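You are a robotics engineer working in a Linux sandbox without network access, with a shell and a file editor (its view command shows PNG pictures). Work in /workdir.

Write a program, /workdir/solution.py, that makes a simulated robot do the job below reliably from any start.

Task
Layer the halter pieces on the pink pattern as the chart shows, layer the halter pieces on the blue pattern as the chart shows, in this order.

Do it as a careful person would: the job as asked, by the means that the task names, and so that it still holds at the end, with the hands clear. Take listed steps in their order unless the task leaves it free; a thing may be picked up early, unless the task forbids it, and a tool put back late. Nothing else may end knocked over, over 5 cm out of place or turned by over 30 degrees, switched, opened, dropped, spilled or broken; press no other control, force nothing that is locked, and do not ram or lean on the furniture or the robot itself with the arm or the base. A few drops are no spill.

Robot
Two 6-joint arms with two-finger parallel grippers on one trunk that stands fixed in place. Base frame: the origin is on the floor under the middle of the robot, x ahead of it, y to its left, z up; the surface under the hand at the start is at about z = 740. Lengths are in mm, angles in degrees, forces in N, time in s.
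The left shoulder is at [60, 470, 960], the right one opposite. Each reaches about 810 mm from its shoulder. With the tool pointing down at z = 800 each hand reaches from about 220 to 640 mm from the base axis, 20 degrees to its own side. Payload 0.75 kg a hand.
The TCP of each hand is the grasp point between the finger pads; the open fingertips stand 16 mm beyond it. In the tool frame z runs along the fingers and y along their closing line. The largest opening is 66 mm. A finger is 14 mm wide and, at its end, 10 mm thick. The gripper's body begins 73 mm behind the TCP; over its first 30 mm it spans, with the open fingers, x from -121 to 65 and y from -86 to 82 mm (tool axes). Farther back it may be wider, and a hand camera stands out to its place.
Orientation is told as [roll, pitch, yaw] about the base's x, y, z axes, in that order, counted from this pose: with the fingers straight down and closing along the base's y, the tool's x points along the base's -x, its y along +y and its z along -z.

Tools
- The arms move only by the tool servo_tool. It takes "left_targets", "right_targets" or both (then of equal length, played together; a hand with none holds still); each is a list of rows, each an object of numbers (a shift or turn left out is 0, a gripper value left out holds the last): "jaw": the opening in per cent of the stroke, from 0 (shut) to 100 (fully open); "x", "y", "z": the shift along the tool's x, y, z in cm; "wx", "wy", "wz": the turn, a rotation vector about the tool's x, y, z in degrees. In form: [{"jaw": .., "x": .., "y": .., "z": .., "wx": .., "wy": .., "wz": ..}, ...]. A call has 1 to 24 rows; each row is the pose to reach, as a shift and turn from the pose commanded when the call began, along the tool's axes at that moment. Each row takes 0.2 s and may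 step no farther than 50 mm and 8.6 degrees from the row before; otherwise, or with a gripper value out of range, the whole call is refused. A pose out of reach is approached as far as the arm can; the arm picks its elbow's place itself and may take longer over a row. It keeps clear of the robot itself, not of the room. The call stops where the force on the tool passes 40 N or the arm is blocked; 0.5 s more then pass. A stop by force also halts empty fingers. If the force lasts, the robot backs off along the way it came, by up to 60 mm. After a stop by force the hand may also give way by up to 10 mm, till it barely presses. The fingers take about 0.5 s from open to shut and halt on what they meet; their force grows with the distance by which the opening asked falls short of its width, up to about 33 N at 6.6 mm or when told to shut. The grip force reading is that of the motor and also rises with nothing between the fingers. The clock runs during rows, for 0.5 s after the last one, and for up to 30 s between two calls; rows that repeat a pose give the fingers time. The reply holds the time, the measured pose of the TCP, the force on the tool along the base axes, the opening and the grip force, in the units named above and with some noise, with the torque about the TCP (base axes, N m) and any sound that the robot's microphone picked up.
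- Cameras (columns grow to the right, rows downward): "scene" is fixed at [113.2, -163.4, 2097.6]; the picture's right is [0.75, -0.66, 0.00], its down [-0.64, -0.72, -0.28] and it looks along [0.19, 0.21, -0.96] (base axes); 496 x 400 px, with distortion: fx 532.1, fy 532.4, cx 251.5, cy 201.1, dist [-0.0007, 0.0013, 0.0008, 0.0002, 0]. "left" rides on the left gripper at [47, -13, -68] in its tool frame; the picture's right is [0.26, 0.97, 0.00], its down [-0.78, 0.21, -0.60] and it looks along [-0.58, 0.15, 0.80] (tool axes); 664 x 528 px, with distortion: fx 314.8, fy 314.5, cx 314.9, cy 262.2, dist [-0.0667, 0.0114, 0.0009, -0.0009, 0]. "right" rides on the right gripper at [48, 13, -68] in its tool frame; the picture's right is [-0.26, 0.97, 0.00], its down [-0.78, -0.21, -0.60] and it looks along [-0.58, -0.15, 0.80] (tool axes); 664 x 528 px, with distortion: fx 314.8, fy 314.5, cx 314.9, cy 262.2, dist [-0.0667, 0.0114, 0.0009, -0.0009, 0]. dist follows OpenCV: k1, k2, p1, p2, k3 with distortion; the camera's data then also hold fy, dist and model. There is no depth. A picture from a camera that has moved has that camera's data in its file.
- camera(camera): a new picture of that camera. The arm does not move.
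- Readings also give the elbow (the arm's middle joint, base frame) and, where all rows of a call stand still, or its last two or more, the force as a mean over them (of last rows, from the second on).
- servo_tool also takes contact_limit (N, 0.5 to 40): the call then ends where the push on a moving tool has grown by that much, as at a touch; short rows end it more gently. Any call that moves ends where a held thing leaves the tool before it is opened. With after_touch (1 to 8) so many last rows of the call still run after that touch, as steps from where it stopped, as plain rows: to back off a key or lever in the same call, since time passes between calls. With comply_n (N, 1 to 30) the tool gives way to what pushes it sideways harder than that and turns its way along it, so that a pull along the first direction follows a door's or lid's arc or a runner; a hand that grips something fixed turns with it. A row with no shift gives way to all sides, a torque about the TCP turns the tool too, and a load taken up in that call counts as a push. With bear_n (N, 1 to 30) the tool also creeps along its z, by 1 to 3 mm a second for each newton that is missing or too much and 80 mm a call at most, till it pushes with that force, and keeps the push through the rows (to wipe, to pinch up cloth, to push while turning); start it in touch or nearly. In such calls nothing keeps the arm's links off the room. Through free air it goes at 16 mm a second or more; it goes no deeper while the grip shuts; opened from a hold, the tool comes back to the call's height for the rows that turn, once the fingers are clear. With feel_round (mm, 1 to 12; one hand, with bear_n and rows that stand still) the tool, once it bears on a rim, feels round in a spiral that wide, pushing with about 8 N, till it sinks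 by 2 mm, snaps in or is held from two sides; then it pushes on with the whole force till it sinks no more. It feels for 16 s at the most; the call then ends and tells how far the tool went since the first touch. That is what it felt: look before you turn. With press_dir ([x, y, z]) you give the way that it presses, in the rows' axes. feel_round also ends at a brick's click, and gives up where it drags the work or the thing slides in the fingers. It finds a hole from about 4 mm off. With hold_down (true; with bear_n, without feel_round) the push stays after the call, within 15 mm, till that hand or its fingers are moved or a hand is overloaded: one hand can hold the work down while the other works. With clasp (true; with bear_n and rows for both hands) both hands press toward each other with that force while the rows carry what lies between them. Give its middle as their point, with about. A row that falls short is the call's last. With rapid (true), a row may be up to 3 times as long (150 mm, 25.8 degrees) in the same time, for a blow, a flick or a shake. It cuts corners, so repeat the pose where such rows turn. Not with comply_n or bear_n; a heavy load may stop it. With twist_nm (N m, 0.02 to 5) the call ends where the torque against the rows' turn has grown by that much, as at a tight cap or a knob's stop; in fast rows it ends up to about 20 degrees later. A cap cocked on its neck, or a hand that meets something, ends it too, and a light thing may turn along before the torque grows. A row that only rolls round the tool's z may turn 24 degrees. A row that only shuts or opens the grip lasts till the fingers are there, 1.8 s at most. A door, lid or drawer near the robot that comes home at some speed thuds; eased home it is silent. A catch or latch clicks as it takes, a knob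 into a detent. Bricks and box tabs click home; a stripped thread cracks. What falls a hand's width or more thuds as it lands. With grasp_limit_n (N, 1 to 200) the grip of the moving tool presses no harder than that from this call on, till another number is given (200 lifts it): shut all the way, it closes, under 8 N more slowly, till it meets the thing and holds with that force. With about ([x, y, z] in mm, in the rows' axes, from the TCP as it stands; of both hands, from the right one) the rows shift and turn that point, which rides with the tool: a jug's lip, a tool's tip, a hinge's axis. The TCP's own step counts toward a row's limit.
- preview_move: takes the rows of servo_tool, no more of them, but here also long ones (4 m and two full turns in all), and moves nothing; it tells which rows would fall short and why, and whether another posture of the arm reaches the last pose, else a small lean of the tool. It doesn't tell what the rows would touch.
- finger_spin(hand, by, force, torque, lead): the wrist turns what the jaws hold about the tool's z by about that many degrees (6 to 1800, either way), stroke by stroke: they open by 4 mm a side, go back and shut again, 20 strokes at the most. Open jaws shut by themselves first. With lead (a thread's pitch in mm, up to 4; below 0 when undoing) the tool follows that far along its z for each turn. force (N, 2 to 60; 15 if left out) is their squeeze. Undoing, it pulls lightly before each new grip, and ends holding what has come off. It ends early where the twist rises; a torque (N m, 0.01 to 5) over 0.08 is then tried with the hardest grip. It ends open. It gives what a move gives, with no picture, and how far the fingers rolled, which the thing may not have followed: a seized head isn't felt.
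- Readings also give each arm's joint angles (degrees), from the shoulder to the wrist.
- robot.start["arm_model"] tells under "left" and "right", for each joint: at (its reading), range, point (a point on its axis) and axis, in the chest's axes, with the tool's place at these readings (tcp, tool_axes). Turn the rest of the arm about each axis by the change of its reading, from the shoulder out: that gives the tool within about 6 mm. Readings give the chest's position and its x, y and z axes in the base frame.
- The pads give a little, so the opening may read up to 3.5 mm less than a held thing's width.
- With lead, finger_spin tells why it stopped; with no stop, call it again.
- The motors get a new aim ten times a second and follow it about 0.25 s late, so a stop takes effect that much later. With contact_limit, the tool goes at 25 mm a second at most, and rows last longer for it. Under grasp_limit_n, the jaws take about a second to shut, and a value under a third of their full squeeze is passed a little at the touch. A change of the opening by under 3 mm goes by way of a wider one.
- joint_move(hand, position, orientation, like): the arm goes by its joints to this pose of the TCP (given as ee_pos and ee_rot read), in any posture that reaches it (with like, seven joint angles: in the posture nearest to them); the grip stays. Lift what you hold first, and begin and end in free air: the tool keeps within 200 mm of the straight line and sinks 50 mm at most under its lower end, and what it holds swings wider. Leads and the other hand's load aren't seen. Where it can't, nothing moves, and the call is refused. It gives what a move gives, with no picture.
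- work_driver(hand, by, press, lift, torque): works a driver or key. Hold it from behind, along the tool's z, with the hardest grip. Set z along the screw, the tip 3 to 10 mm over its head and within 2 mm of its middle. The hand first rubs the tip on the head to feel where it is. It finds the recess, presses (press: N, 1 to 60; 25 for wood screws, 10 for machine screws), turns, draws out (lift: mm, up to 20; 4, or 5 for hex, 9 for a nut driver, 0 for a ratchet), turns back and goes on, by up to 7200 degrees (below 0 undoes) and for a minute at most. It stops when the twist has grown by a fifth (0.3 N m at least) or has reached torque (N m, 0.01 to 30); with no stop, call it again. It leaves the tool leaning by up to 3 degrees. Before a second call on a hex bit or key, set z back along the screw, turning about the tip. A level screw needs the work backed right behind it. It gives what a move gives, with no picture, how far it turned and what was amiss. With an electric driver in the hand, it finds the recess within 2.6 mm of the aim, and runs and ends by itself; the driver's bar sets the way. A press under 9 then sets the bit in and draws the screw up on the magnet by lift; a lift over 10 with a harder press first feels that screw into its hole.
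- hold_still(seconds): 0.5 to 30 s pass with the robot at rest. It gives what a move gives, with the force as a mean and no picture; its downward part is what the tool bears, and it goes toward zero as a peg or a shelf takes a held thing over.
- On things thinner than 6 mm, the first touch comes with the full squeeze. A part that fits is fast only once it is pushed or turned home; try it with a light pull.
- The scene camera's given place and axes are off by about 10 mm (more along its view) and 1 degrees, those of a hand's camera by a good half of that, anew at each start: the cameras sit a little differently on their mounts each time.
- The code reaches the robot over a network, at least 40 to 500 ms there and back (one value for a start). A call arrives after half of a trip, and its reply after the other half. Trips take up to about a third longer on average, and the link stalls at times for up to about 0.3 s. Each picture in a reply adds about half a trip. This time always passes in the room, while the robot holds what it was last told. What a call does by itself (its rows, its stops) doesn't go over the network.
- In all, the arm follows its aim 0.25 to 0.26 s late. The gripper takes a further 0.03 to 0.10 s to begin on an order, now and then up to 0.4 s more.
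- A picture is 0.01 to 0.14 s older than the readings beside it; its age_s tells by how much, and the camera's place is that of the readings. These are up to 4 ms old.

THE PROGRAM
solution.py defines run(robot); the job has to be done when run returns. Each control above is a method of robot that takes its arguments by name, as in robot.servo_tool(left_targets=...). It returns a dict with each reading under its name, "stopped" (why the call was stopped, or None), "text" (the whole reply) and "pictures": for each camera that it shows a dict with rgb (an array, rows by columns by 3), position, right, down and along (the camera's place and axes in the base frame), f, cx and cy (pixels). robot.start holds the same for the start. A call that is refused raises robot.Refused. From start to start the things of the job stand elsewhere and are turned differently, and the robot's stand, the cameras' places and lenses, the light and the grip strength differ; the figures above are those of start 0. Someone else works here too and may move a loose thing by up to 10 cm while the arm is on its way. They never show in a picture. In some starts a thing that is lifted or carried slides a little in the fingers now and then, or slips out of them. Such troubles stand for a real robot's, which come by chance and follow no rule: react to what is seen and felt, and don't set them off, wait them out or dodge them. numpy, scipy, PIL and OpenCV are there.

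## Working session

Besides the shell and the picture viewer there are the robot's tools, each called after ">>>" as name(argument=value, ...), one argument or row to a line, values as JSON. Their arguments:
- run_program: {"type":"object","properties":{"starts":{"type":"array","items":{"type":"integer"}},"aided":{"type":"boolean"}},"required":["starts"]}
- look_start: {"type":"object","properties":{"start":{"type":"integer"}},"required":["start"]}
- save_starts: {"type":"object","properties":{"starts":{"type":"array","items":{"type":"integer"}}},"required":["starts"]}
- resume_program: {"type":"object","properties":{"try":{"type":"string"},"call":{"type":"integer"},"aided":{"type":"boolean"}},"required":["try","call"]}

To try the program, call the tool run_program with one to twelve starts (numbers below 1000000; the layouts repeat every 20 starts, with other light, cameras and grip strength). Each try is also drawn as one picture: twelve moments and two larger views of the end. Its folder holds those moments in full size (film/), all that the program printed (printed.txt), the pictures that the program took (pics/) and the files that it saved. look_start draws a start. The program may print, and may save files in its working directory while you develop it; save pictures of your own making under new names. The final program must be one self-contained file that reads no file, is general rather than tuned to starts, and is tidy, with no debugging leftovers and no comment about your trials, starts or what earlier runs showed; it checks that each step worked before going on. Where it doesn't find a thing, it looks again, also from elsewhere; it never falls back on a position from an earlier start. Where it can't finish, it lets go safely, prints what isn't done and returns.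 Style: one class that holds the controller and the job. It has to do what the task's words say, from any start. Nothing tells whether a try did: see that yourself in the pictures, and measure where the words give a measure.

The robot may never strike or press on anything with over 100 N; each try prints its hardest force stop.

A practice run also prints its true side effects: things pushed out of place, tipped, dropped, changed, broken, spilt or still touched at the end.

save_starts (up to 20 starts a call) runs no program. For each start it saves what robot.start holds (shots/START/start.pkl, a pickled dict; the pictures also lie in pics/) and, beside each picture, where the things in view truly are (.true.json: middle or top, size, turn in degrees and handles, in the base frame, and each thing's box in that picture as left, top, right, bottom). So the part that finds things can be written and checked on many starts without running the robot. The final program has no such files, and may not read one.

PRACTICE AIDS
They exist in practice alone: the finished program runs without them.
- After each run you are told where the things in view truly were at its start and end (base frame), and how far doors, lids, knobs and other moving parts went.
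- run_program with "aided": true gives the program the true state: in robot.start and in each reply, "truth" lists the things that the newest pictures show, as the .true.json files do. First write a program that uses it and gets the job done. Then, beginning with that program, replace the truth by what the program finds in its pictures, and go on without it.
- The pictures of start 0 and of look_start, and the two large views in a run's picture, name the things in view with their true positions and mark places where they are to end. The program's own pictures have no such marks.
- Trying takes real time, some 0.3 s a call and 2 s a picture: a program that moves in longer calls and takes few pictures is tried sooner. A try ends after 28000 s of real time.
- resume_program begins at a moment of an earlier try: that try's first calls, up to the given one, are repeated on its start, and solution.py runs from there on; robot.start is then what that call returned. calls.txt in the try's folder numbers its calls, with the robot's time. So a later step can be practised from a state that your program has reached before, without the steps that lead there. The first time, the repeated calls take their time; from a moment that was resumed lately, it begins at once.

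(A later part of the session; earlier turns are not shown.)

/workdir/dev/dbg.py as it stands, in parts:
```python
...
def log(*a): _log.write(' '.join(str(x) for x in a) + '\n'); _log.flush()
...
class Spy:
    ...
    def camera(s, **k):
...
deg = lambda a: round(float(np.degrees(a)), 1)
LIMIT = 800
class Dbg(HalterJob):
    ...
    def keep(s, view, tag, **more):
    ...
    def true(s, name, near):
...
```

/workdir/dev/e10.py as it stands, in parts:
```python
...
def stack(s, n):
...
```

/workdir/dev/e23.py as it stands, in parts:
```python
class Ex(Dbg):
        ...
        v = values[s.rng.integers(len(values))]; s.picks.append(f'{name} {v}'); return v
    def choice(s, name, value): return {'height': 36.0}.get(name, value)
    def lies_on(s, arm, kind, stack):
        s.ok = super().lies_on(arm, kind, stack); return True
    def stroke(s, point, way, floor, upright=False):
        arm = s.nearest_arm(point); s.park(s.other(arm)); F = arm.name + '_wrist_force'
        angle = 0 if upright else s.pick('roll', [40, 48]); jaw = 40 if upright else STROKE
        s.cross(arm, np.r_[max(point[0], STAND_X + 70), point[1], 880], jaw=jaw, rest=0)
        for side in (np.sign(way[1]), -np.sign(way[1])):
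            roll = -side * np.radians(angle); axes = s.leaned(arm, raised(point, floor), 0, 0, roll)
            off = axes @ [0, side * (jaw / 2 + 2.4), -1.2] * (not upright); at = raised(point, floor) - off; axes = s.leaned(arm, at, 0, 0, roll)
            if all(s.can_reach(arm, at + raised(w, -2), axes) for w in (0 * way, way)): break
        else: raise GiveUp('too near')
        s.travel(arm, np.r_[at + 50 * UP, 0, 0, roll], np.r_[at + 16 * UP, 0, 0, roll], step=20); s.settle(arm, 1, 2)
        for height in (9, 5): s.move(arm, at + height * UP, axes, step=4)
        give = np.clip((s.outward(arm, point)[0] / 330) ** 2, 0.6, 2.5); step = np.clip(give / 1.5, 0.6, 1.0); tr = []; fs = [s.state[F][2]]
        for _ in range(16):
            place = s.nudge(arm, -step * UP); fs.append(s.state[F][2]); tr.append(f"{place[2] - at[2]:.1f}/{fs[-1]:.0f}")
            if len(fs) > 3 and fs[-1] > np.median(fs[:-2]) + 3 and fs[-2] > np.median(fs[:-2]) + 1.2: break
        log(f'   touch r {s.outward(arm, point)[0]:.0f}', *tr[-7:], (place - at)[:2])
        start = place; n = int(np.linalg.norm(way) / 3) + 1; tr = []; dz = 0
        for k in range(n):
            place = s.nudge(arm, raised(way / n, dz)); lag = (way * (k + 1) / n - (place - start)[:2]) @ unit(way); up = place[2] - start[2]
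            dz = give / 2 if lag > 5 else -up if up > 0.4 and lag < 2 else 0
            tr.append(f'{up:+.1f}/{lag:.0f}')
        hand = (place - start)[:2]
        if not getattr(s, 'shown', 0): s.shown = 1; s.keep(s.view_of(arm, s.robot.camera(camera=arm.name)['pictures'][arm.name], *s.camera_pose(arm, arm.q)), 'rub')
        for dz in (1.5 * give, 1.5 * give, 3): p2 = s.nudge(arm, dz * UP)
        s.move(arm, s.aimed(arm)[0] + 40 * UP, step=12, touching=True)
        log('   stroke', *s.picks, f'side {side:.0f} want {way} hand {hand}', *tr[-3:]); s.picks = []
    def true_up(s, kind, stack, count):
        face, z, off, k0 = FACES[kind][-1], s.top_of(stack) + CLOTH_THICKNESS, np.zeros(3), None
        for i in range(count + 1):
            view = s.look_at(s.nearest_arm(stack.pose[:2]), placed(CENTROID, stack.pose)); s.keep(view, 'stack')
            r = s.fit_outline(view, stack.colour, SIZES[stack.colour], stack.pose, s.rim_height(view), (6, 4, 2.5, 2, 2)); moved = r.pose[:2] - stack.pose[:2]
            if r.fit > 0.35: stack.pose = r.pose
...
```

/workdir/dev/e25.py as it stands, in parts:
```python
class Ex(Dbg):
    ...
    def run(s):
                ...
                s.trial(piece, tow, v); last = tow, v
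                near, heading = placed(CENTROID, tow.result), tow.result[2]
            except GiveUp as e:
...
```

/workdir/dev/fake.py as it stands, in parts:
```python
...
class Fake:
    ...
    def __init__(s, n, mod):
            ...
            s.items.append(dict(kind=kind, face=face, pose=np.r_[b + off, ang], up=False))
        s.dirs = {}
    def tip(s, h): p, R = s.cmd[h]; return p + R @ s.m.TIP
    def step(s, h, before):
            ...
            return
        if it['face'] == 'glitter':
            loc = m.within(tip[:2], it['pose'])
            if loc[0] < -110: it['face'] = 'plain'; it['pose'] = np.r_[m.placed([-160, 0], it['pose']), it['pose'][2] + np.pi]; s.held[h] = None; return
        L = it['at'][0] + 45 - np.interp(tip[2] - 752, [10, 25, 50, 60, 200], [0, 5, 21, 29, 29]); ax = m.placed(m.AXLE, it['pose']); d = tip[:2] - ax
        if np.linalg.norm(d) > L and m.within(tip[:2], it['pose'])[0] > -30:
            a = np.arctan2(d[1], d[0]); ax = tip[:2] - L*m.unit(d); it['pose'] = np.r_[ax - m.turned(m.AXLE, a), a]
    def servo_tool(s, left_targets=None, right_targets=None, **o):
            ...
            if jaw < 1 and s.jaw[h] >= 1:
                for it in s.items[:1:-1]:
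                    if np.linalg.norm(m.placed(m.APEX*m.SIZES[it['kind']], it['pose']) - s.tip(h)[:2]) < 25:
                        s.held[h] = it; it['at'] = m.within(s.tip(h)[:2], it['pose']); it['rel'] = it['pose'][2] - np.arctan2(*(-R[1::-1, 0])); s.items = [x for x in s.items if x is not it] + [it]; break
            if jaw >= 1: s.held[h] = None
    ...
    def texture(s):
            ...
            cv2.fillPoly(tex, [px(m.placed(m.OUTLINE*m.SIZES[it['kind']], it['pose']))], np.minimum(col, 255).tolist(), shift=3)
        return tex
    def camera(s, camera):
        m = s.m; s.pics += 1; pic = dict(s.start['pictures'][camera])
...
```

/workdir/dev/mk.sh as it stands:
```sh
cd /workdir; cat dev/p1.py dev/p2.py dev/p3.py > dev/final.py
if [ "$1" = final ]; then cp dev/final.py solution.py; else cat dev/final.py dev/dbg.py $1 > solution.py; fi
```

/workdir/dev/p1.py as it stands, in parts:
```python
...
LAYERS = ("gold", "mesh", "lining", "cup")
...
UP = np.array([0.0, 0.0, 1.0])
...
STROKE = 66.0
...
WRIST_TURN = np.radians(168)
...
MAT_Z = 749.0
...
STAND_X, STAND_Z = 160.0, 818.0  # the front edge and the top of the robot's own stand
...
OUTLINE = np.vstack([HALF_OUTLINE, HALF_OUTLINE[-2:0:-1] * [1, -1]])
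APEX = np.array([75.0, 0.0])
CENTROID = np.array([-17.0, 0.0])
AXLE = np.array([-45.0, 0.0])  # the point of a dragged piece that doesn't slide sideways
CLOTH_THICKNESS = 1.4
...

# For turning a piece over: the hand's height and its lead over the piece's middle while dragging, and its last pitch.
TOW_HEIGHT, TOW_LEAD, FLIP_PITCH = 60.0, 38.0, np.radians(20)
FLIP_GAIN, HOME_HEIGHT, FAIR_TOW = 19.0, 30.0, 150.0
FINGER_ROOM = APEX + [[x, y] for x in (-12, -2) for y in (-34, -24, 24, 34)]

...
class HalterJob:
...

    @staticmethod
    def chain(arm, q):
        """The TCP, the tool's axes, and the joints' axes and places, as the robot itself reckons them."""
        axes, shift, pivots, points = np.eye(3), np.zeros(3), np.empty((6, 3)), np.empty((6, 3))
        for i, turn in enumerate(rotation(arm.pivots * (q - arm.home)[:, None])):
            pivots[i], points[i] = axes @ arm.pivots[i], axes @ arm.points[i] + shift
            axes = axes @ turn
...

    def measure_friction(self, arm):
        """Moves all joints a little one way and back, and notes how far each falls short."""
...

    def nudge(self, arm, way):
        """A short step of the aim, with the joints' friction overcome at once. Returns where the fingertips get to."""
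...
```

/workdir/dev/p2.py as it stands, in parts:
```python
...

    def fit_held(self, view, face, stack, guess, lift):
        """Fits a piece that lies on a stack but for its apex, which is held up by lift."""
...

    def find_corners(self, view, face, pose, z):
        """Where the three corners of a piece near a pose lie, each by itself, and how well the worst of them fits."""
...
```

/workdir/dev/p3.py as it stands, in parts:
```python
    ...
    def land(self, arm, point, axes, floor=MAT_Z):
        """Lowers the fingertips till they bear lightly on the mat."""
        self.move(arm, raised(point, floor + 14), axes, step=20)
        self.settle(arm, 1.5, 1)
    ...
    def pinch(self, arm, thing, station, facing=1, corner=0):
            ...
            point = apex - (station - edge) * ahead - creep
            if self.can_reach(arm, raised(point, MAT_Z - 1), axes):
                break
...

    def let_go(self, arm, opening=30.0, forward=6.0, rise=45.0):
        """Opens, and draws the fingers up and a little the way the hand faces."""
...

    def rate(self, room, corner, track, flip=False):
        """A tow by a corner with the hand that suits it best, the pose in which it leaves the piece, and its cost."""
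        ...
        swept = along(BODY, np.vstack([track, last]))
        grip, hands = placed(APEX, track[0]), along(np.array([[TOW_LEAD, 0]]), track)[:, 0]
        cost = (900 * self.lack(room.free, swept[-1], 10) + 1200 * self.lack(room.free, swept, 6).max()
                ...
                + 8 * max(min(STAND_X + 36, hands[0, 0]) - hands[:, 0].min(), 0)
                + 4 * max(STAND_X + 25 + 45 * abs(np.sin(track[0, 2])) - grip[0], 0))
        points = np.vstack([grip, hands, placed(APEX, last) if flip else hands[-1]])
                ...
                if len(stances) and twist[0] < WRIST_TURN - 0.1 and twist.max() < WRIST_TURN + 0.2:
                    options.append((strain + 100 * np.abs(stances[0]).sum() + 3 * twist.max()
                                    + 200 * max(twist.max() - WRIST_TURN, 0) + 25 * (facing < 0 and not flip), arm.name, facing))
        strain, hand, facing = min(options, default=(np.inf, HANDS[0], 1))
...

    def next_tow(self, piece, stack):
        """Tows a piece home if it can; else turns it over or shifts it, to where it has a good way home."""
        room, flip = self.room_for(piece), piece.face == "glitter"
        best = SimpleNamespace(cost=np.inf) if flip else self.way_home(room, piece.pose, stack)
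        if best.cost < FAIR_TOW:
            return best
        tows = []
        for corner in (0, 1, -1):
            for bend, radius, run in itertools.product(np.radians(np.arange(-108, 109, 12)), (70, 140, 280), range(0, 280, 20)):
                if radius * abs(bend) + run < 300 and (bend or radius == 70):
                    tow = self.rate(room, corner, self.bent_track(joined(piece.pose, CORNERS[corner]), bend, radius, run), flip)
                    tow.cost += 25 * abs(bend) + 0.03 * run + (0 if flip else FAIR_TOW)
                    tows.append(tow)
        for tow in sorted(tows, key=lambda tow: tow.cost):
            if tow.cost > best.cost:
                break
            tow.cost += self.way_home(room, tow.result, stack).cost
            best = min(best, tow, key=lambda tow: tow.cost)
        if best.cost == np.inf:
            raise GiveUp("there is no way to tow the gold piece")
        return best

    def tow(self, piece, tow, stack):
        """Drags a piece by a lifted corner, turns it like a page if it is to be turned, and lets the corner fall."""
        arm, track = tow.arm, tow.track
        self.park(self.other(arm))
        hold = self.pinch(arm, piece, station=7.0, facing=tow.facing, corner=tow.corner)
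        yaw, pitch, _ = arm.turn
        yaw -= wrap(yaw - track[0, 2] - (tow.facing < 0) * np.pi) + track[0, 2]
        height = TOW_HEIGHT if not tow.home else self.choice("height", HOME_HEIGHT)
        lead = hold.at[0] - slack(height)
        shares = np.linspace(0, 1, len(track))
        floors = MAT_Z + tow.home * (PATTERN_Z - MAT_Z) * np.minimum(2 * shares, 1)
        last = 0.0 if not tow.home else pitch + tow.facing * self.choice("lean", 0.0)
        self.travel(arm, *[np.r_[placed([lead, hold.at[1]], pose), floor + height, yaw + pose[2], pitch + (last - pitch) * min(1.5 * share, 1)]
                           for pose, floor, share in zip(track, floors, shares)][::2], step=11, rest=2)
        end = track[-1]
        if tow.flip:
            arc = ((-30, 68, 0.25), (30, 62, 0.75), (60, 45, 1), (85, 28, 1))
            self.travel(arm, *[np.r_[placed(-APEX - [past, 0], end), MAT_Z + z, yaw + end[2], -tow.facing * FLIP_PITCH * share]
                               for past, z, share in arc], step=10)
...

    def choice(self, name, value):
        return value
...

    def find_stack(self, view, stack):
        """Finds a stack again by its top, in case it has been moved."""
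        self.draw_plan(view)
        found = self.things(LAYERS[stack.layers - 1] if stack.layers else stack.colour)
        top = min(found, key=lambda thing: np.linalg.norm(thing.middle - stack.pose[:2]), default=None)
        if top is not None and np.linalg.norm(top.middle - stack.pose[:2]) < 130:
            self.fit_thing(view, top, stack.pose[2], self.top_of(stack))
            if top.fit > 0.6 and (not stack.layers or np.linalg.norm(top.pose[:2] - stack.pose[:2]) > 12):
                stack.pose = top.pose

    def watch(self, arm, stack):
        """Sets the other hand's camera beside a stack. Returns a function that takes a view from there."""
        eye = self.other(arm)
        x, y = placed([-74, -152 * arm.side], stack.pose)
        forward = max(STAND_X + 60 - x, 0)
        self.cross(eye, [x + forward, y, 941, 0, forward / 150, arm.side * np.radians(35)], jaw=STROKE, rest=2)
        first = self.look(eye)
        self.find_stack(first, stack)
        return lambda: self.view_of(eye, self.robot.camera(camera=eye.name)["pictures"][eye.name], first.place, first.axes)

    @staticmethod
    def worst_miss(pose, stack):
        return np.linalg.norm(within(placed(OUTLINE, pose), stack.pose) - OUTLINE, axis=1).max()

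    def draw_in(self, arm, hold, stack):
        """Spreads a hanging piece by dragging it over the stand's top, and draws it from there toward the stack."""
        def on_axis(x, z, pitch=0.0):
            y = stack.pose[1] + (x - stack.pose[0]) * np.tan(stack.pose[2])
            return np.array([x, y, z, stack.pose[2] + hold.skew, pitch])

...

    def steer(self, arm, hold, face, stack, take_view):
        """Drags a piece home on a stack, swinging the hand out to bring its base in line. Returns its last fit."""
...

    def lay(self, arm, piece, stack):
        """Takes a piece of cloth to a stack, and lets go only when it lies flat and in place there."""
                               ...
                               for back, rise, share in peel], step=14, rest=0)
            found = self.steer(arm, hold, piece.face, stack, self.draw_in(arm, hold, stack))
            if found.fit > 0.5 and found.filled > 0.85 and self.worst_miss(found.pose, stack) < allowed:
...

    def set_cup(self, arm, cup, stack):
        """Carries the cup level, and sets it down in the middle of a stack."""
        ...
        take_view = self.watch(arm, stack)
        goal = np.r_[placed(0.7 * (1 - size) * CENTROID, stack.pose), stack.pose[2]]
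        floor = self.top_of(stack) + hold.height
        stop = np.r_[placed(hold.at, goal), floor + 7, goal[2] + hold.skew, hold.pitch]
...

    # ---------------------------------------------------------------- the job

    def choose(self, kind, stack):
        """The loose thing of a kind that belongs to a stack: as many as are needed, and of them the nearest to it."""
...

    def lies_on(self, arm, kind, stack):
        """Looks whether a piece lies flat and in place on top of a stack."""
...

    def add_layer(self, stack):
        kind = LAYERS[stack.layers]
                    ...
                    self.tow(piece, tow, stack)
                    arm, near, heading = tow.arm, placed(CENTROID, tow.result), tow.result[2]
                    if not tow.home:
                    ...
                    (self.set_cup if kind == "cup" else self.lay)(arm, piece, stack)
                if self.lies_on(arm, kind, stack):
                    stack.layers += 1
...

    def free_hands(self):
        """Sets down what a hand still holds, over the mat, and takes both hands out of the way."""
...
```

```bash
cd /workdir && cp dev/p3.py dev/p3_v2.py && cp dev/p2.py dev/p2_v2.py && cp dev/p1.py dev/p1_v2.py && python - <<'EOF'
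import re
p1=open('dev/p1.py').read(); p2=open('dev/p2.py').read(); p3=open('dev/p3.py').read()
def sub(s,a,b):
    assert s.count(a)==1,(s.count(a),a); return s.replace(a,b)
def cut(s,start,end,new=''):
    i=s.index(start); j=s.index(end,i); return s[:i]+new+s[j:]

p1=cut(p1,'    def measure_friction','    def nudge')
p1=cut(p1,'# For turning a piece over','FINGER_ROOM','''# The hand's height and lean in a tow, and its lead over the piece's middle; the same before a piece is turned over.
TOW_HEIGHT, TOW_LEAN, TOW_LEAD = 42.0, 30.0, 50.0
FLIP_HEIGHT, FLIP_LEAN, FLIP_LEAD = 60.0, 20.0, 38.0
FLIP_GAIN = 19.0  # how far beyond its former base a turned piece comes to lie
FAIR_TOW = 150.0
''')

p2=cut(p2,'    def fit_held','    def find_corners','''    def fit_held(self, view, face, stack, corner, guess, lift):
        """Fits a piece that lies on a stack but for a corner, which is held up by lift. Poses are the corner's."""
        border, normals = rim(OUTLINE * SIZES[stack.colour], 60)

        def height(at, _):
            beyond = ((within(at, stack.pose)[:, None] - border) * normals).sum(2).max(1)
            station = np.linalg.norm(at - placed(APEX, guess), axis=1)
            lying = np.interp(beyond, [5, 35], [self.top_of(stack), MAT_Z]) + CLOTH_THICKNESS
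            return lying + lift * np.clip(1 - station / 70, 0, 1) ** 2

        found = self.fit_outline(view, face, 1.0, joined(guess, inverse(CORNERS[corner])), height, (12, 6, 3, 2, 2),
                                 (placed(-APEX, CORNERS[corner]), 123 if lift < 15 else 107))
        found.pose = joined(found.pose, CORNERS[corner])
        return found

''')

p3=sub(p3,'''            if self.can_reach(arm, raised(point, MAT_Z - 1), axes):''','''            if self.can_reach(arm, raised(point - [7, 0], MAT_Z - 4), axes):''')
p3=cut(p3,'        self.move(arm, raised(point, floor + 14)','        force = ','''        for height, step in ((14, 20), (8, 4), (3.5, 4)):
            stopped = self.move(arm, raised(point, floor + height), axes, step=step)
            if stopped and self.tip_pose(arm)[0][2] > floor + 5:
                raise GiveUp(f"the {arm.name} hand was stopped: {stopped[:90]}")
            if height > 10:
                self.settle(arm, 1.5, 1)
''')
p3=sub(p3,"np.array([[TOW_LEAD, 0]])","np.array([[FLIP_LEAD if flip else TOW_LEAD, 0]])")
p3=sub(p3,"4 * max(STAND_X + 25 + 45 * abs(np.sin(track[0, 2])) - grip[0], 0))","self.too_near(track[0]) + 150 * (flip and corner != 0))")
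p3=sub(p3,'''    def rate(self, room''','''    @staticmethod
    def too_near(pose):
        """The cost of taking a piece by a corner that lies close to the stand."""
        return 50 * max(STAND_X + 32 + 45 * abs(np.sin(pose[2])) - placed(APEX, pose)[0], 0)

    def rate(self, room''')
p3=sub(p3,'''                    options.append((strain + 100 * np.abs(stances[0]).sum() + 3 * twist.max()
                                    + 200 * max(twist.max() - WRIST_TURN, 0) + 25 * (facing < 0 and not flip), arm.name, facing))''',
'''                    awkward = facing > 0 if flip else facing < 0 and corner != 0
                    options.append((strain + 100 * np.abs(stances[0]).sum() + 3 * twist.max()
                                    + 200 * max(twist.max() - WRIST_TURN, 0) + 120 * awkward, arm.name, facing))''')
p3=cut(p3,'    def next_tow','    def choice','''    def next_tow(self, piece, stack):
        """Tows a piece home if it can; else turns it over or shifts it, to where it has a good way on."""
        room, upside_down = self.room_for(piece), piece.face == "glitter"
        flip = upside_down and self.too_near(piece.pose) < FAIR_TOW
        best = SimpleNamespace(cost=np.inf) if upside_down else self.way_home(room, piece.pose, stack)
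        if best.cost < FAIR_TOW:
            return best
        tows = []
        for corner in (0, 1, -1):
            for bend, radius, run in itertools.product(np.radians(np.arange(-108, 109, 12)), (70, 140, 280), range(0, 280, 20)):
                if radius * abs(bend) + run < 300 and (bend or radius == 70):
                    tow = self.rate(room, corner, self.bent_track(joined(piece.pose, CORNERS[corner]), bend, radius, run), flip)
                    tow.cost += 25 * abs(bend) + 0.03 * run + (0 if flip else FAIR_TOW)
                    tows.append(tow)
        for tow in sorted(tows, key=lambda tow: tow.cost):
            if tow.cost > best.cost:
                break
            if upside_down and not flip:
                tow.cost += self.too_near(tow.result - [16, 0, 0]) + 100 * abs(wrap(tow.result[2] - piece.pose[2]))
            else:
                tow.cost += self.way_home(room, tow.result, stack).cost
            best = min(best, tow, key=lambda tow: tow.cost)
        if best.cost == np.inf:
            raise GiveUp("there is no way to tow the gold piece")
        return best

    def tow(self, piece, tow, stack):
        """Drags a piece by a lifted corner; then turns it like a page if it is to be turned, and lets the corner fall."""
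        arm, track = tow.arm, tow.track
        self.park(self.other(arm))
        hold = self.pinch(arm, piece, station=7.0, facing=tow.facing, corner=tow.corner)
        yaw = arm.turn[0] - wrap(hold.skew, np.pi) - track[0, 2]

        def over(pose, back, height, lean):
            pitch = hold.pitch if lean is None else -tow.facing * np.radians(lean)
            return np.r_[placed(hold.at - [back, 0], pose), MAT_Z + height, yaw + pose[2], pitch]

        if tow.flip:
            self.travel(arm, *[over(pose, slack(FLIP_HEIGHT), FLIP_HEIGHT, pitch) for pose, pitch in
                               zip(track[::2], tow.facing * np.degrees(hold.pitch) * np.linspace(-1, 0.5, 7).clip(None, 0))], step=11, rest=2)
            arc = ((-30, 68, 0.25), (30, 62, 0.75), (60, 45, 1), (85, 28, 1))
            self.travel(arm, *[over(track[-1], hold.at[0] + APEX[0] + past, height, FLIP_LEAN * share)
                               for past, height, share in arc], step=10)
            self.let_go(arm, opening=50, forward=-30 * tow.facing, rise=42)
            return

        # A corner that is only lifted and pulled makes a ridge behind it; peeled back first, it leaves the cloth flat.
        peel = ((25, 25, None), (60, 45, 10), (90, 50, 20), (50, 50, 25))
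        self.travel(arm, *[over(track[0], *stop) for stop in peel], step=11, rest=0)
        if tow.home:
            track = track[np.linalg.norm(track[:, :2] - track[-1, :2], axis=1) > 50]
        self.travel(arm, *[over(pose, slack(TOW_HEIGHT), TOW_HEIGHT + 3 * tow.home, TOW_LEAN) for pose in track], step=11, rest=2)
        early = tow.home and self.choice("early", False)
        if early:
            self.smooth_out(arm, track[-1, 2])
        if tow.home:
            toward_eye = np.sin(track[-1, 2]) * arm.side < 0
            take_view = self.watch(arm, stack, ahead=90.0 * toward_eye, aside=210.0)
            self.steer(arm, hold, piece.face, stack, take_view, tow.corner, TOW_HEIGHT)
        if not early:
            self.smooth_out(arm, tow.track[-1, 2])
        self.settle(arm)
        self.let_go(arm, opening=16, forward=0)

    def smooth_out(self, arm, heading):
        """Carries a held corner back over its piece and forward again."""
        place = self.aimed(arm)[0]
        self.travel(arm, *[np.r_[place + raised(turned([-back, 0], heading), rise), arm.turn]
                           for back, rise in ((29, 18), (69, 16), (29, 13), (3, 0))], step=10, rest=2)

''')
p3=cut(p3,'    def find_stack','    def draw_in','''    def find_stack(self, view, stack):
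        """Finds a stack again by its pattern's rim, or first by its top if it has been moved."""
        def rim_near(pose):
            return self.fit_outline(view, stack.colour, SIZES[stack.colour], pose, self.rim_height(view), (6, 4, 2.5, 2, 2))

        self.draw_plan(view)
        found = rim_near(stack.pose)
        for top in self.things(LAYERS[stack.layers - 1] if stack.layers else stack.colour) if found.fit < 0.45 else []:
            if np.linalg.norm(top.middle - stack.pose[:2]) < 130:
                moved = rim_near(self.fit_thing(view, top, stack.pose[2], self.top_of(stack)).pose)
                found = max(found, moved, key=lambda fitted: fitted.fit)
        if found.fit > 0.45:
            stack.pose = found.pose

    def watch(self, arm, stack, ahead=0.0, aside=152.0):
        """Sets the other hand's camera beside a stack. Returns a function that takes a view from there."""
        eye = self.other(arm)
        x, y = placed([ahead - 74, -aside * arm.side], stack.pose)
        forward = max(STAND_X + 60 - x, 0)
        self.cross(eye, [x + forward, y, 941, 0, (ahead + forward) / 250, arm.side * np.arctan(aside / 215)], jaw=STROKE, rest=2)
        first = self.look(eye)
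        self.find_stack(first, stack)
        return lambda: self.view_of(eye, self.robot.camera(camera=eye.name)["pictures"][eye.name], first.place, first.axes)

    @staticmethod
    def worst_miss(pose, stack):
        return np.linalg.norm(within(placed(OUTLINE, pose), stack.pose) - OUTLINE, axis=1).max()

''')
p3=cut(p3,'    def steer','    def lay(','''    def steer(self, arm, hold, face, stack, take_view, corner, last_height):
        """Drags a piece home on a stack, swinging the hand out to bring its base in line. Returns its last fit."""
        floor, grip, goal = self.top_of(stack), np.array([hold.at[0] + 3, 0]), joined(stack.pose, CORNERS[corner])
        length, home = grip[0] - AXLE[0], AXLE[0] - 1.2
        axle = within(self.tip_pose(arm)[0][:2], goal) * [1, 0] - [length, 0]
        rests = [32, 18, 8, 2, 0, 0]
        while True:
            tip = self.tip_pose(arm)[0]
            way = tip[:2] - placed(axle, goal)
            angle, lift = np.arctan2(way[1], way[0]), tip[2] - floor
            guess = np.r_[tip[:2] - turned([hold.at[0] - slack(lift), 0], angle), angle]
            found = self.fit_held(take_view(), face, stack, corner, guess, lift)
            axle, held = within(placed([AXLE, grip], found.pose if found.fit > 0.2 else guess), goal)
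            short = home - axle[0]
            rests = [rest for rest in rests if rest < max(short - 3, 1)]
            if not rests or (len(rests) == 1 and short < 1 and abs(held[1]) < 1):
                return found
            rest = rests.pop(0)
            swing = np.clip(-axle[1] * (length / max(short - 4, 8) - 0.5), -22, 22) if rest > 2 else 0.0
            lead = np.sqrt(length ** 2 - min(abs(swing - axle[1]), 60) ** 2)
            first, last = axle[0] + np.clip(short - rest, 0, 3), max(home - rest, axle[0])
            height = max(last_height, 9) if rest > 2 else last_height
            stops = [np.r_[tip[:2] + turned([x + lead + slack(lift) - slack(z), swing] - held, goal[2]), floor + z, arm.turn]
                     for x, z in ((first, (lift + height) / 2), (last, height))]
            self.travel(arm, *stops, step=5, rest=2)

''')
p3=sub(p3,"stack, self.draw_in(arm, hold, stack))","stack, self.draw_in(arm, hold, stack), 0, self.lay_height)")
p3=cut(p3,'    # ---------------------------------------------------------------- the job','    def choose(','''    # ---------------------------------------------------------------- truing up

    def stroke(self, point, way, floor):
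        """Rolls a hand over, sets the side of one fingertip lightly on a piece, and slides the piece a little."""
        arm = self.nearest_arm(point)
        self.park(self.other(arm))
        self.cross(arm, np.r_[max(point[0], STAND_X + 70), point[1], 880], jaw=STROKE, rest=0)
        for side in (1, -1) if way[1] > 0 else (-1, 1):
            roll = -side * np.radians(44)
            at = raised(point, floor) - self.leaned(arm, raised(point, floor), 0, 0, roll) @ [0, side * (STROKE / 2 + 10), -1.2]
            axes = self.leaned(arm, at, 0, 0, roll)
            if all(self.can_reach(arm, at + raised(end - [5, 0], -2), axes) for end in (0 * way, way)):
                break
        else:
            raise GiveUp("the piece lies too near the robot")
        self.travel(arm, np.r_[at + 45 * UP, 0, 0, roll], np.r_[at + 13 * UP, 0, 0, roll], step=20)
        self.settle(arm, 1, 2)
        for height in (7, 3.5):
            self.move(arm, at + height * UP, axes, step=4)
        give = np.clip((self.outward(arm, point)[0] / 330) ** 2, 0.6, 2.5)
        forces = [self.state[arm.name + "_wrist_force"][2]]
        for _ in range(14):
            start = self.nudge(arm, -np.clip(give / 1.5, 0.6, 1.0) * UP)
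            forces.append(self.state[arm.name + "_wrist_force"][2])
            if len(forces) > 3 and (forces[-2:] > np.median(forces[:-2]) + [1.2, 3]).all():
                break
        count, rise = int(np.linalg.norm(way) / 3) + 1, 0.0
        for done in range(1, count + 1):
            moved = self.nudge(arm, raised(way / count, rise)) - start
            lag = (way * done / count - moved[:2]) @ unit(way)
            rise = give / 2 if lag > 5 else -moved[2] if moved[2] > 0.4 and lag < 2 else 0.0
        for rise in (1.5 * give, 1.5 * give, 3):
            self.nudge(arm, rise * UP)
        self.move(arm, self.aimed(arm)[0] + 40 * UP, step=12, touching=True)

    def view_stack(self, stack):
        view = self.look_at(self.nearest_arm(stack.pose[:2]), placed(CENTROID, stack.pose))
        self.find_stack(view, stack)
        return view

    def true_up(self, kind, stack):
        """Looks how a piece of cloth lies on a stack, and strokes its corners into place. Returns whether they are."""
        z = self.top_of(stack) + CLOTH_THICKNESS
        for allowed in (4.0, 4.5, 5.0, 5.5, 7.0):
            corners = self.find_corners(self.view_stack(stack), FACES[kind][-1], stack.pose, z)[0]
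            if corners is None:
                return False
            goals = placed(TIPS, stack.pose)
            misses = np.linalg.norm(goals - corners, axis=1)
            if misses.max() < allowed or misses.max() > 30 or allowed > 6:
                return misses.max() < allowed
            worst = np.argmax(misses + 0.4 * ((goals - corners) * unit(goals - goals.mean(0))).sum(1))
            self.stroke(corners[worst] + 26 * unit(corners.mean(0) - corners[worst]),
                        (goals - corners)[worst] / max(1, misses[worst] / 20), z)

    def cup_sits(self, stack):
        size, z = SIZES["cup"], self.top_of(stack) + CLOTH_THICKNESS
        view, goal = self.view_stack(stack), self.cup_place(stack)
        found = self.fit_outline(view, "cup", size, goal, lambda *_: z)
        return found.fit > 0.45 and np.linalg.norm(placed(OUTLINE * size, found.pose) - placed(OUTLINE * size, goal), axis=1).max() < 12

    # ---------------------------------------------------------------- the job

''')
p3=cut(p3,'    def lies_on','    def add_layer')
p3=sub(p3,"if self.lies_on(arm, kind, stack):","if self.cup_sits(stack) if kind == \"cup\" else self.true_up(kind, stack):")
p3=sub(p3,"arm, near, heading = tow.arm, placed(CENTROID, tow.result), tow.result[2]","near, heading = placed(CENTROID, tow.result), tow.result[2]")
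p3=sub(p3,'''        goal = np.r_[placed(0.7 * (1 - size) * CENTROID, stack.pose), stack.pose[2]]
        floor =''','''        goal = self.cup_place(stack)
        floor =''')
p3=sub(p3,'''    def set_cup''','''    @staticmethod
    def cup_place(stack):
        return np.r_[placed(0.7 * (1 - SIZES["cup"]) * CENTROID, stack.pose), stack.pose[2]]

    def set_cup''')
open('dev/p1.py','w').write(p1); open('dev/p2.py','w').write(p2); open('dev/p3.py','w').write(p3)

d=open('dev/dbg.py').read()
d=cut(d,'    def let_go','    def free_hands','''    def choice(s, name, value):
        if not hasattr(s, 'rng'): s.rng = np.random.default_rng(int(s.robot.start['pictures']['left']['rgb'].sum()))
        vs = CHOICES.get(name, [value]); v = vs[s.rng.integers(len(vs))]; log('  choice', name, v); return v
    def let_go(s, arm, *a, **k):
        if arm.load == 'gold' and s.towed.home: s.trail = []; s.fit_held(s.tv(), *s.fh); log('  before release', *s.trail)
        super().let_go(arm, *a, **k)
    def fit_held(s, view, face, stack, corner, guess, lift):
        f = super().fit_held(view, face, stack, corner, guess, lift); s.keep(view, 'held' + face, guess=guess, lift=lift, face=face, colour=stack.colour, corner=corner); s.fh = face, stack, corner, f.pose, lift
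        a, g = within([placed(AXLE, f.pose), placed([70, 0], f.pose)], joined(stack.pose, CORNERS[corner])); s.trail.append(f"{a[0] + 45:.0f}/{a[1]:+.1f}/{g[1]:+.0f} f{f.fit*100:.0f},{f.filled*100:.0f}"); return f
    def steer(s, arm, hold, face, stack, take_view, *a):
        s.trail = []; s.tv = take_view
        try: return super().steer(arm, hold, face, stack, take_view, *a)
        finally: log('  steer', ' | '.join(s.trail))
    def find_stack(s, view, stack):
        p = stack.pose.copy(); s.keep(view, 'stack'); super().find_stack(view, stack); s.rimfit = s.last.fit
        if np.linalg.norm(p[:2] - stack.pose[:2]) > 1.5 or abs(p[2] - stack.pose[2]) > 0.015: log('  stack moved', stack.pose[:2] - p[:2], deg(stack.pose[2] - p[2]), f'{s.rimfit:.2f}')
    def fit_outline(s, view, face, size, *a, **k):
        s.last = super().fit_outline(view, face, size, *a, **k)
        if face == 'cup' and len(a) > 3: s.keep(view, 'heldcup', z=a[1](0, 0), goal=a[0]); log(f"  cupheld {within(s.last.pose[:2], a[0])} {deg(s.last.pose[2] - a[0][2])} f {s.last.fit:.2f} {s.last.filled:.2f}")
        return s.last
    def tr(s, kind, stack):
        t = s.true(kind, stack.pose[:2]); p = s.true(stack.colour, stack.pose[:2])
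        return f"true {np.array(t['centre'][:2]) - p['centre'][:2] + [17, 0]} top {t['top_z']:.0f}" if t and p else ''
    def find_corners(s, view, face, pose, z):
        c, fit = super().find_corners(view, face, pose, z); whole = s.fit_outline(view, face, 1.0, pose, lambda *_: z)
        log(f"LIES {s.st.colour} {face}", None if c is None else (c - placed(TIPS, pose)).round().astype(int).tolist(), f"f {fit:.2f} whole {whole.fit:.2f} rim {s.rimfit:.2f} {s.tr(s.kind, s.st)} pic {s.n}"); return c, fit
    def stroke(s, point, way, floor):
        log('  stroke', within(point, s.st.pose), way); super().stroke(point, way, floor)
    def true_up(s, kind, stack):
        s.kind, s.st = kind, stack; ok = super().true_up(kind, stack); log('RESULT', stack.colour, kind, ok, s.t()); return ok or KEEP_ON
    def cup_sits(s, stack):
        ok = super().cup_sits(stack); f = s.last
        log(f"RESULT {stack.colour} cup {ok} {within(f.pose[:2], s.cup_place(stack))} {deg(f.pose[2] - stack.pose[2])} f {f.fit:.2f} {s.tr('cup', stack)} t{s.t()}"); return ok or KEEP_ON
''')
d=sub(d,"LIMIT = 800","LIMIT = 1300; KEEP_ON = True; CHOICES = dict(early=[True, False], lay=[5.0, 14.0])")
open('dev/dbg.py','w').write(d)
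EOF
sh dev/mk.sh && python - <<'EOF'
s=open('/workdir/dev/fake.py').read()
s=s.replace("""                for it in s.items[:1:-1]:
                    if np.linalg.norm(m.placed(m.APEX*m.SIZES[it['kind']], it['pose']) - s.tip(h)[:2]) < 25:
                        s.held[h] = it; it['at'] = m.within(s.tip(h)[:2], it['pose']);""","""                for it, c in [(it, c) for it in s.items[:1:-1] for c in (0, 1, -1)]:
                    if np.linalg.norm(m.placed(m.APEX*m.SIZES[it['kind']], m.joined(it['pose'], m.CORNERS[c])) - s.tip(h)[:2]) < 16:
                        s.held[h] = it; it['c'] = c; it['at'] = m.within(s.tip(h)[:2], m.joined(it['pose'], m.CORNERS[c]));""")
s=s.replace("if it['face'] == 'glitter':\n","if it['face'] == 'glitter' and it['c'] == 0:\n")
s=s.replace("ax = m.placed(m.AXLE, it['pose']); d = tip[:2] - ax","cp = m.joined(it['pose'], m.CORNERS[it['c']]); ax = m.placed(m.AXLE, cp); d = tip[:2] - ax")
s=s.replace("m.within(tip[:2], it['pose'])[0] > -30","m.within(tip[:2], cp)[0] > -30").replace("it['pose'] = np.r_[ax - m.turned(m.AXLE, a), a]","it['pose'] = m.joined(np.r_[ax - m.turned(m.AXLE, a), a], m.inverse(m.CORNERS[it['c']]))")
s=s.replace("m.fillPoly","m.fillPoly").replace("        return tex\n","""            if it['face'] == 'glitter':
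                mask = cv2.fillPoly(np.zeros(tex.shape[:2], np.uint8), [px(m.placed(m.OUTLINE, it['pose']))], 1, shift=3) > 0; tex[mask] = np.clip(tex[mask]*s.noise[mask][:, None], 0, 255)
        return tex
""").replace("        s.dirs = {}\n","        s.dirs = {}; s.noise = np.kron(1 + 0.1*np.random.default_rng(0).normal(size=(500, 800)), np.ones((4, 4)))\n")
open('/workdir/dev/fake.py','w').write(s)
EOF
cd /workdir; (OMP_NUM_THREADS=1 timeout 560 python tmp/t.py 0 > tmp/o0.txt 2>&1 &  OMP_NUM_THREADS=1 timeout 560 python tmp/t.py 16 > tmp/o16.txt 2>&1; wait); cut -c1-200 tmp/o0.txt | head -50; cut -c1-200 tmp/o16.txt | head -40
```

```text
The pink pattern is layered.
The blue pattern is layered.
survey 48 [8, 8] [array([0., 0.]), array([0., 0.])] gold2 mesh2 lini2 cup2 pink1 blue1
 see pink l [361.3 292.5] -0.0 fit 0.89 1.00 t48
 see blue r [361.4 -52.5] -0.0 fit 0.88 1.00 t53
 see glitter l [361.8 465.8] 180.0 fit 0.99 1.00 t58
  tow flip l corner 0 facing -1 bend 48.0 cost 109 to [410.9 505.1] 48.0
  pinch l [-6.5 -0. ] h 0.0 pitch 0.0 skew 0.0 o 1.5 lands 1 stops 0
 see plain l [411.2 497.2] 46.0 fit 0.98 1.00 t95
  tow home l corner -1 facing 1 bend -46.0 cost 40 to [361.3 292.5] -0.0
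  pinch l [-7.2 -0.5] h 0.0 pitch 0.0 skew 0.0 o 1.5 lands 1 stops 0
  choice early False
  steer -48/-6.2/+9 f84,100 | -33/-3.2/+18 f88,100 | -17/-2.0/+9 f80,100 | -11/-1.4/+18 f73,99 | -2/-1.8/-5 f76,99 | -2/-1.3/-4 f68,100 | -0/-1.6/+9 f74,98
  before release 0/-1.7/+9 f76,91
  stack moved [-0.7  1.4] 0.4 0.70
LIES pink plain [[0, 10], [-2, -3], [9, 1]] f 0.99 whole 0.60 rim 0.70 true [3. 4.] top 750 pic 17
  stroke [-41.4 -48.6] [-9.5 -1.3]
LIES pink plain [[0, 10], [-2, -3], [10, 1]] f 0.99 whole 0.60 rim 0.70 true [3. 4.] top 750 pic 18
  stroke [-41.4 -48.6] [-9.5 -1.3]
LIES pink plain [[0, 10], [-2, -3], [10, 1]] f 0.99 whole 0.61 rim 0.70 true [3. 4.] top 750 pic 19
  stroke [-41.4 -48.6] [-9.6 -1.3]
LIES pink plain [[0, 11], [-2, -3], [10, 1]] f 0.99 whole 0.60 rim 0.70 true [3. 4.] top 750 pic 20
  stroke [-41.4 -48.6] [-9.5 -1.3]
LIES pink plain [[0, 11], [-2, -3], [10, 1]] f 0.99 whole 0.60 rim 0.70 true [3. 4.] top 750 pic 21
RESULT pink gold False 301
 see mesh l [537.7 292.8] -0.0 fit 0.98 1.00 t301
  pinch l [-10.5   0.8] h -0.0 pitch 0.0 skew 0.0 o 1.5 lands 1 stops 0
  choice lay 14.0
  steer -53/-2.2/-2 f71,98 | -33/-1.4/+4 f75,97 | -20/-1.3/+4 f76,98 | -10/-0.3/+9 f76,98 | -3/-0.3/-1 f81,98 | -2/-0.5/-0 f80,98
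LIES pink mesh [[-3, 2], [0, 1], [0, 3]] f 0.98 whole 0.71 rim 0.71 true [-1.  3.] top 750 pic 30
  stroke [45.6  2.2] [ 3.4 -2.2]
LIES pink mesh [[-3, 2], [0, 1], [0, 3]] f 0.97 whole 0.72 rim 0.70 true [-1.  3.] top 750 pic 31
RESULT pink mesh True 396
 see lining l [361.7 119.8] 0.0 fit 0.99 1.00 t396
  pinch l [-9.8  1.7] h 0.0 pitch 0.0 skew 0.0 o 1.5 lands 1 stops 0
  choice lay 14.0
  steer -52/-2.3/-1 f71,94 | -33/-1.1/+5 f72,91 | -20/-1.2/+3 f67,97 | -10/-3.8/+7 f66,98 | -4/-3.4/+2 f74,98 | -2/-2.3/-1 f75,99 | -2/-2.2/-1 f76,99
  steer -52/-2.1/-1 f71,95 | -33/-1.2/+4 f72,90 | -20/-1.3/+3 f66,98 | -10/-3.7/+7 f65,98 | -4/-3.3/+2 f73,98 | -2/-2.0/-1 f78,99 | -2/-2.0/-1 f77,99
LIES pink lining [[-4, 3], [0, 1], [0, 3]] f 0.94 whole 0.73 rim 0.72 true [0. 3.] top 750 pic 49
  stroke [45.3  2.7] [ 3.8 -2.8]
LIES pink lining [[-4, 3], [0, 1], [0, 3]] f 0.94 whole 0.72 rim 0.71 true [0. 3.] top 750 pic 50
  stroke [45.2  2.8] [ 3.8 -3. ]
LIES pink lining [[-4, 3], [0, 1], [0, 3]] f 0.96 whole 0.72 rim 0.72 true [0. 3.] top 750 pic 51
RESULT pink lining True 557
 see cup l [537.7 465.8] 0.0 fit 0.97 1.00 t557
  pinch l [-12.6  -0. ] h 0.0 pitch 0.0 skew 0.0 o 1.5 lands 1 stops 0
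  cupheld [-4.3 -5.2] -0.6 f 0.66 0.69
RESULT pink cup True [-0.4  0.1] 0.0 f 0.61 true [-4. -1.] top 750 t601
 see glitter l [537.6 120. ] 180.0 fit 0.99 1.00 t601
  tow flip l corner 0 facing -1 bend -12.0 cost 92 to [479.  138.6] -12.0
The pink pattern is layered.
The blue pattern is layered.
survey 48 [8, 8] [array([0., 0.]), array([0., 0.])] gold2 mesh2 lini2 cup2 pink1 blue1
 see pink l [261.4 192.4] -0.0 fit 0.88 1.00 t48
 see blue r [ 261.3 -152.4] -0.0 fit 0.88 1.00 t53
 see glitter l [261.8 365.8] -180.0 fit 0.99 1.00 t58
  tow shift l corner 1 facing 1 bend 0.0 cost 153 to [283.1 332. ] -180.0
  pinch l [-7.5 -0.1] h -0.0 pitch 0.0 skew 0.0 o 1.5 lands 1 stops 0
 see glitter l [281.1 334.7] 179.8 fit 0.99 1.00 t94
  tow flip l corner 0 facing -1 bend 60.0 cost 83 to [307.4 372.4] 59.8
  pinch l [-6.6 -0.4] h -0.0 pitch 0.0 skew 0.0 o 1.5 lands 1 stops 0
 see plain l [314.7 367. ] 56.5 fit 0.98 1.00 t130
  tow home l corner -1 facing 1 bend -56.6 cost 59 to [261.4 192.4] -0.0
  pinch l [-8.3 -0.8] h 0.0 pitch 0.0 skew 0.0 o 1.5 lands 1 stops 0
  choice early True
  steer -52/-5.3/+14 f85,100 | -32/-1.8/+14 f91,100 | -18/-1.4/+3 f80,100 | -8/-1.0/+14 f73,99 | 1/-1.2/-2 f75,99 | 1/-1.0/-1 f74,99
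  before release 6/-1.2/+3 f76,80
LIES pink plain [[-3, 2], [-2, -3], [3, 0]] f 0.99 whole 0.57 rim 0.90 true [0. 0.] top 750 pic 18
RESULT pink gold True 195
 see mesh l [437.8 192.8] -0.0 fit 0.98 1.00 t195
  pinch l [-10.2   1.4] h 0.0 pitch 0.0 skew 0.0 o 1.5 lands 1 stops 0
  choice lay 5.0
  steer -15/-1.0/-3 f81,100 | -10/-0.3/+12 f79,100 | -5/-0.7/-1 f75,100 | -0/-0.1/+2 f86,100 | -0/-0.1/+2 f86,100
  stack moved [0.4 1.8] 0.3 0.75
LIES pink mesh [[-2, 3], [-2, 0], [1, 2]] f 0.92 whole 0.78 rim 0.75 true [-1.  3.] top 750 pic 26
RESULT pink mesh True 251
 see lining l [261.7  19.8] 0.0 fit 0.99 1.00 t251
  pinch l [-9.4  2.2] h 0.0 pitch 0.0 skew -0.0 o 1.5 lands 1 stops 0
  choice lay 14.0
  steer -15/-4.4/-6 f69,98 | -9/-3.7/+24 f67,99 | -4/-4.4/-1 f63,100 | -1/-3.9/+1 f74,98
  steer -15/-4.1/-5 f65,99 | -9/-3.8/+24 f64,98 | -4/-4.6/-1 f63,100 | -2/-4.2/+1 f74,98 | -2/-4.1/+1 f74,98
  steer -15/-4.3/-6 f67,99 | -9/-4.0/+23 f69,99 | -4/-4.5/-1 f63,100 | -1/-3.9/+1 f75,98
  steer -15/-4.5/-6 f69,97 | -9/-3.8/+24 f65,98 | -4/-4.3/-1 f64,100 | -1/-3.8/+1 f74,98
LIES pink lining [[-2, 3], [-5, -1], [3, -2]] f 0.90 whole 0.77 rim 0.74 true [-2.  3.] top 750 pic 49
  stroke [46.7  1.8] [ 2.4 -2.6]
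LIES pink lining [[-2, 3], [-5, -1], [3, -2]] f 0.85 whole 0.77 rim 0.74 true [-2.  3.] top 750 pic 50
  stroke [46.7  1.9] [ 2.3 -2.6]
LIES pink lining [[-2, 3], [-5, -1], [3, -2]] f 0.90 whole 0.77 rim 0.74 true [-2.  3.] top 750 pic 51
  stroke [46.7  1.9] [ 2.3 -2.7]
LIES pink lining [[-2, 3], [-5, -1], [3, -2]] f 0.90 whole 0.77 rim 0.74 true [-2.  3.] top 750 pic 52
```

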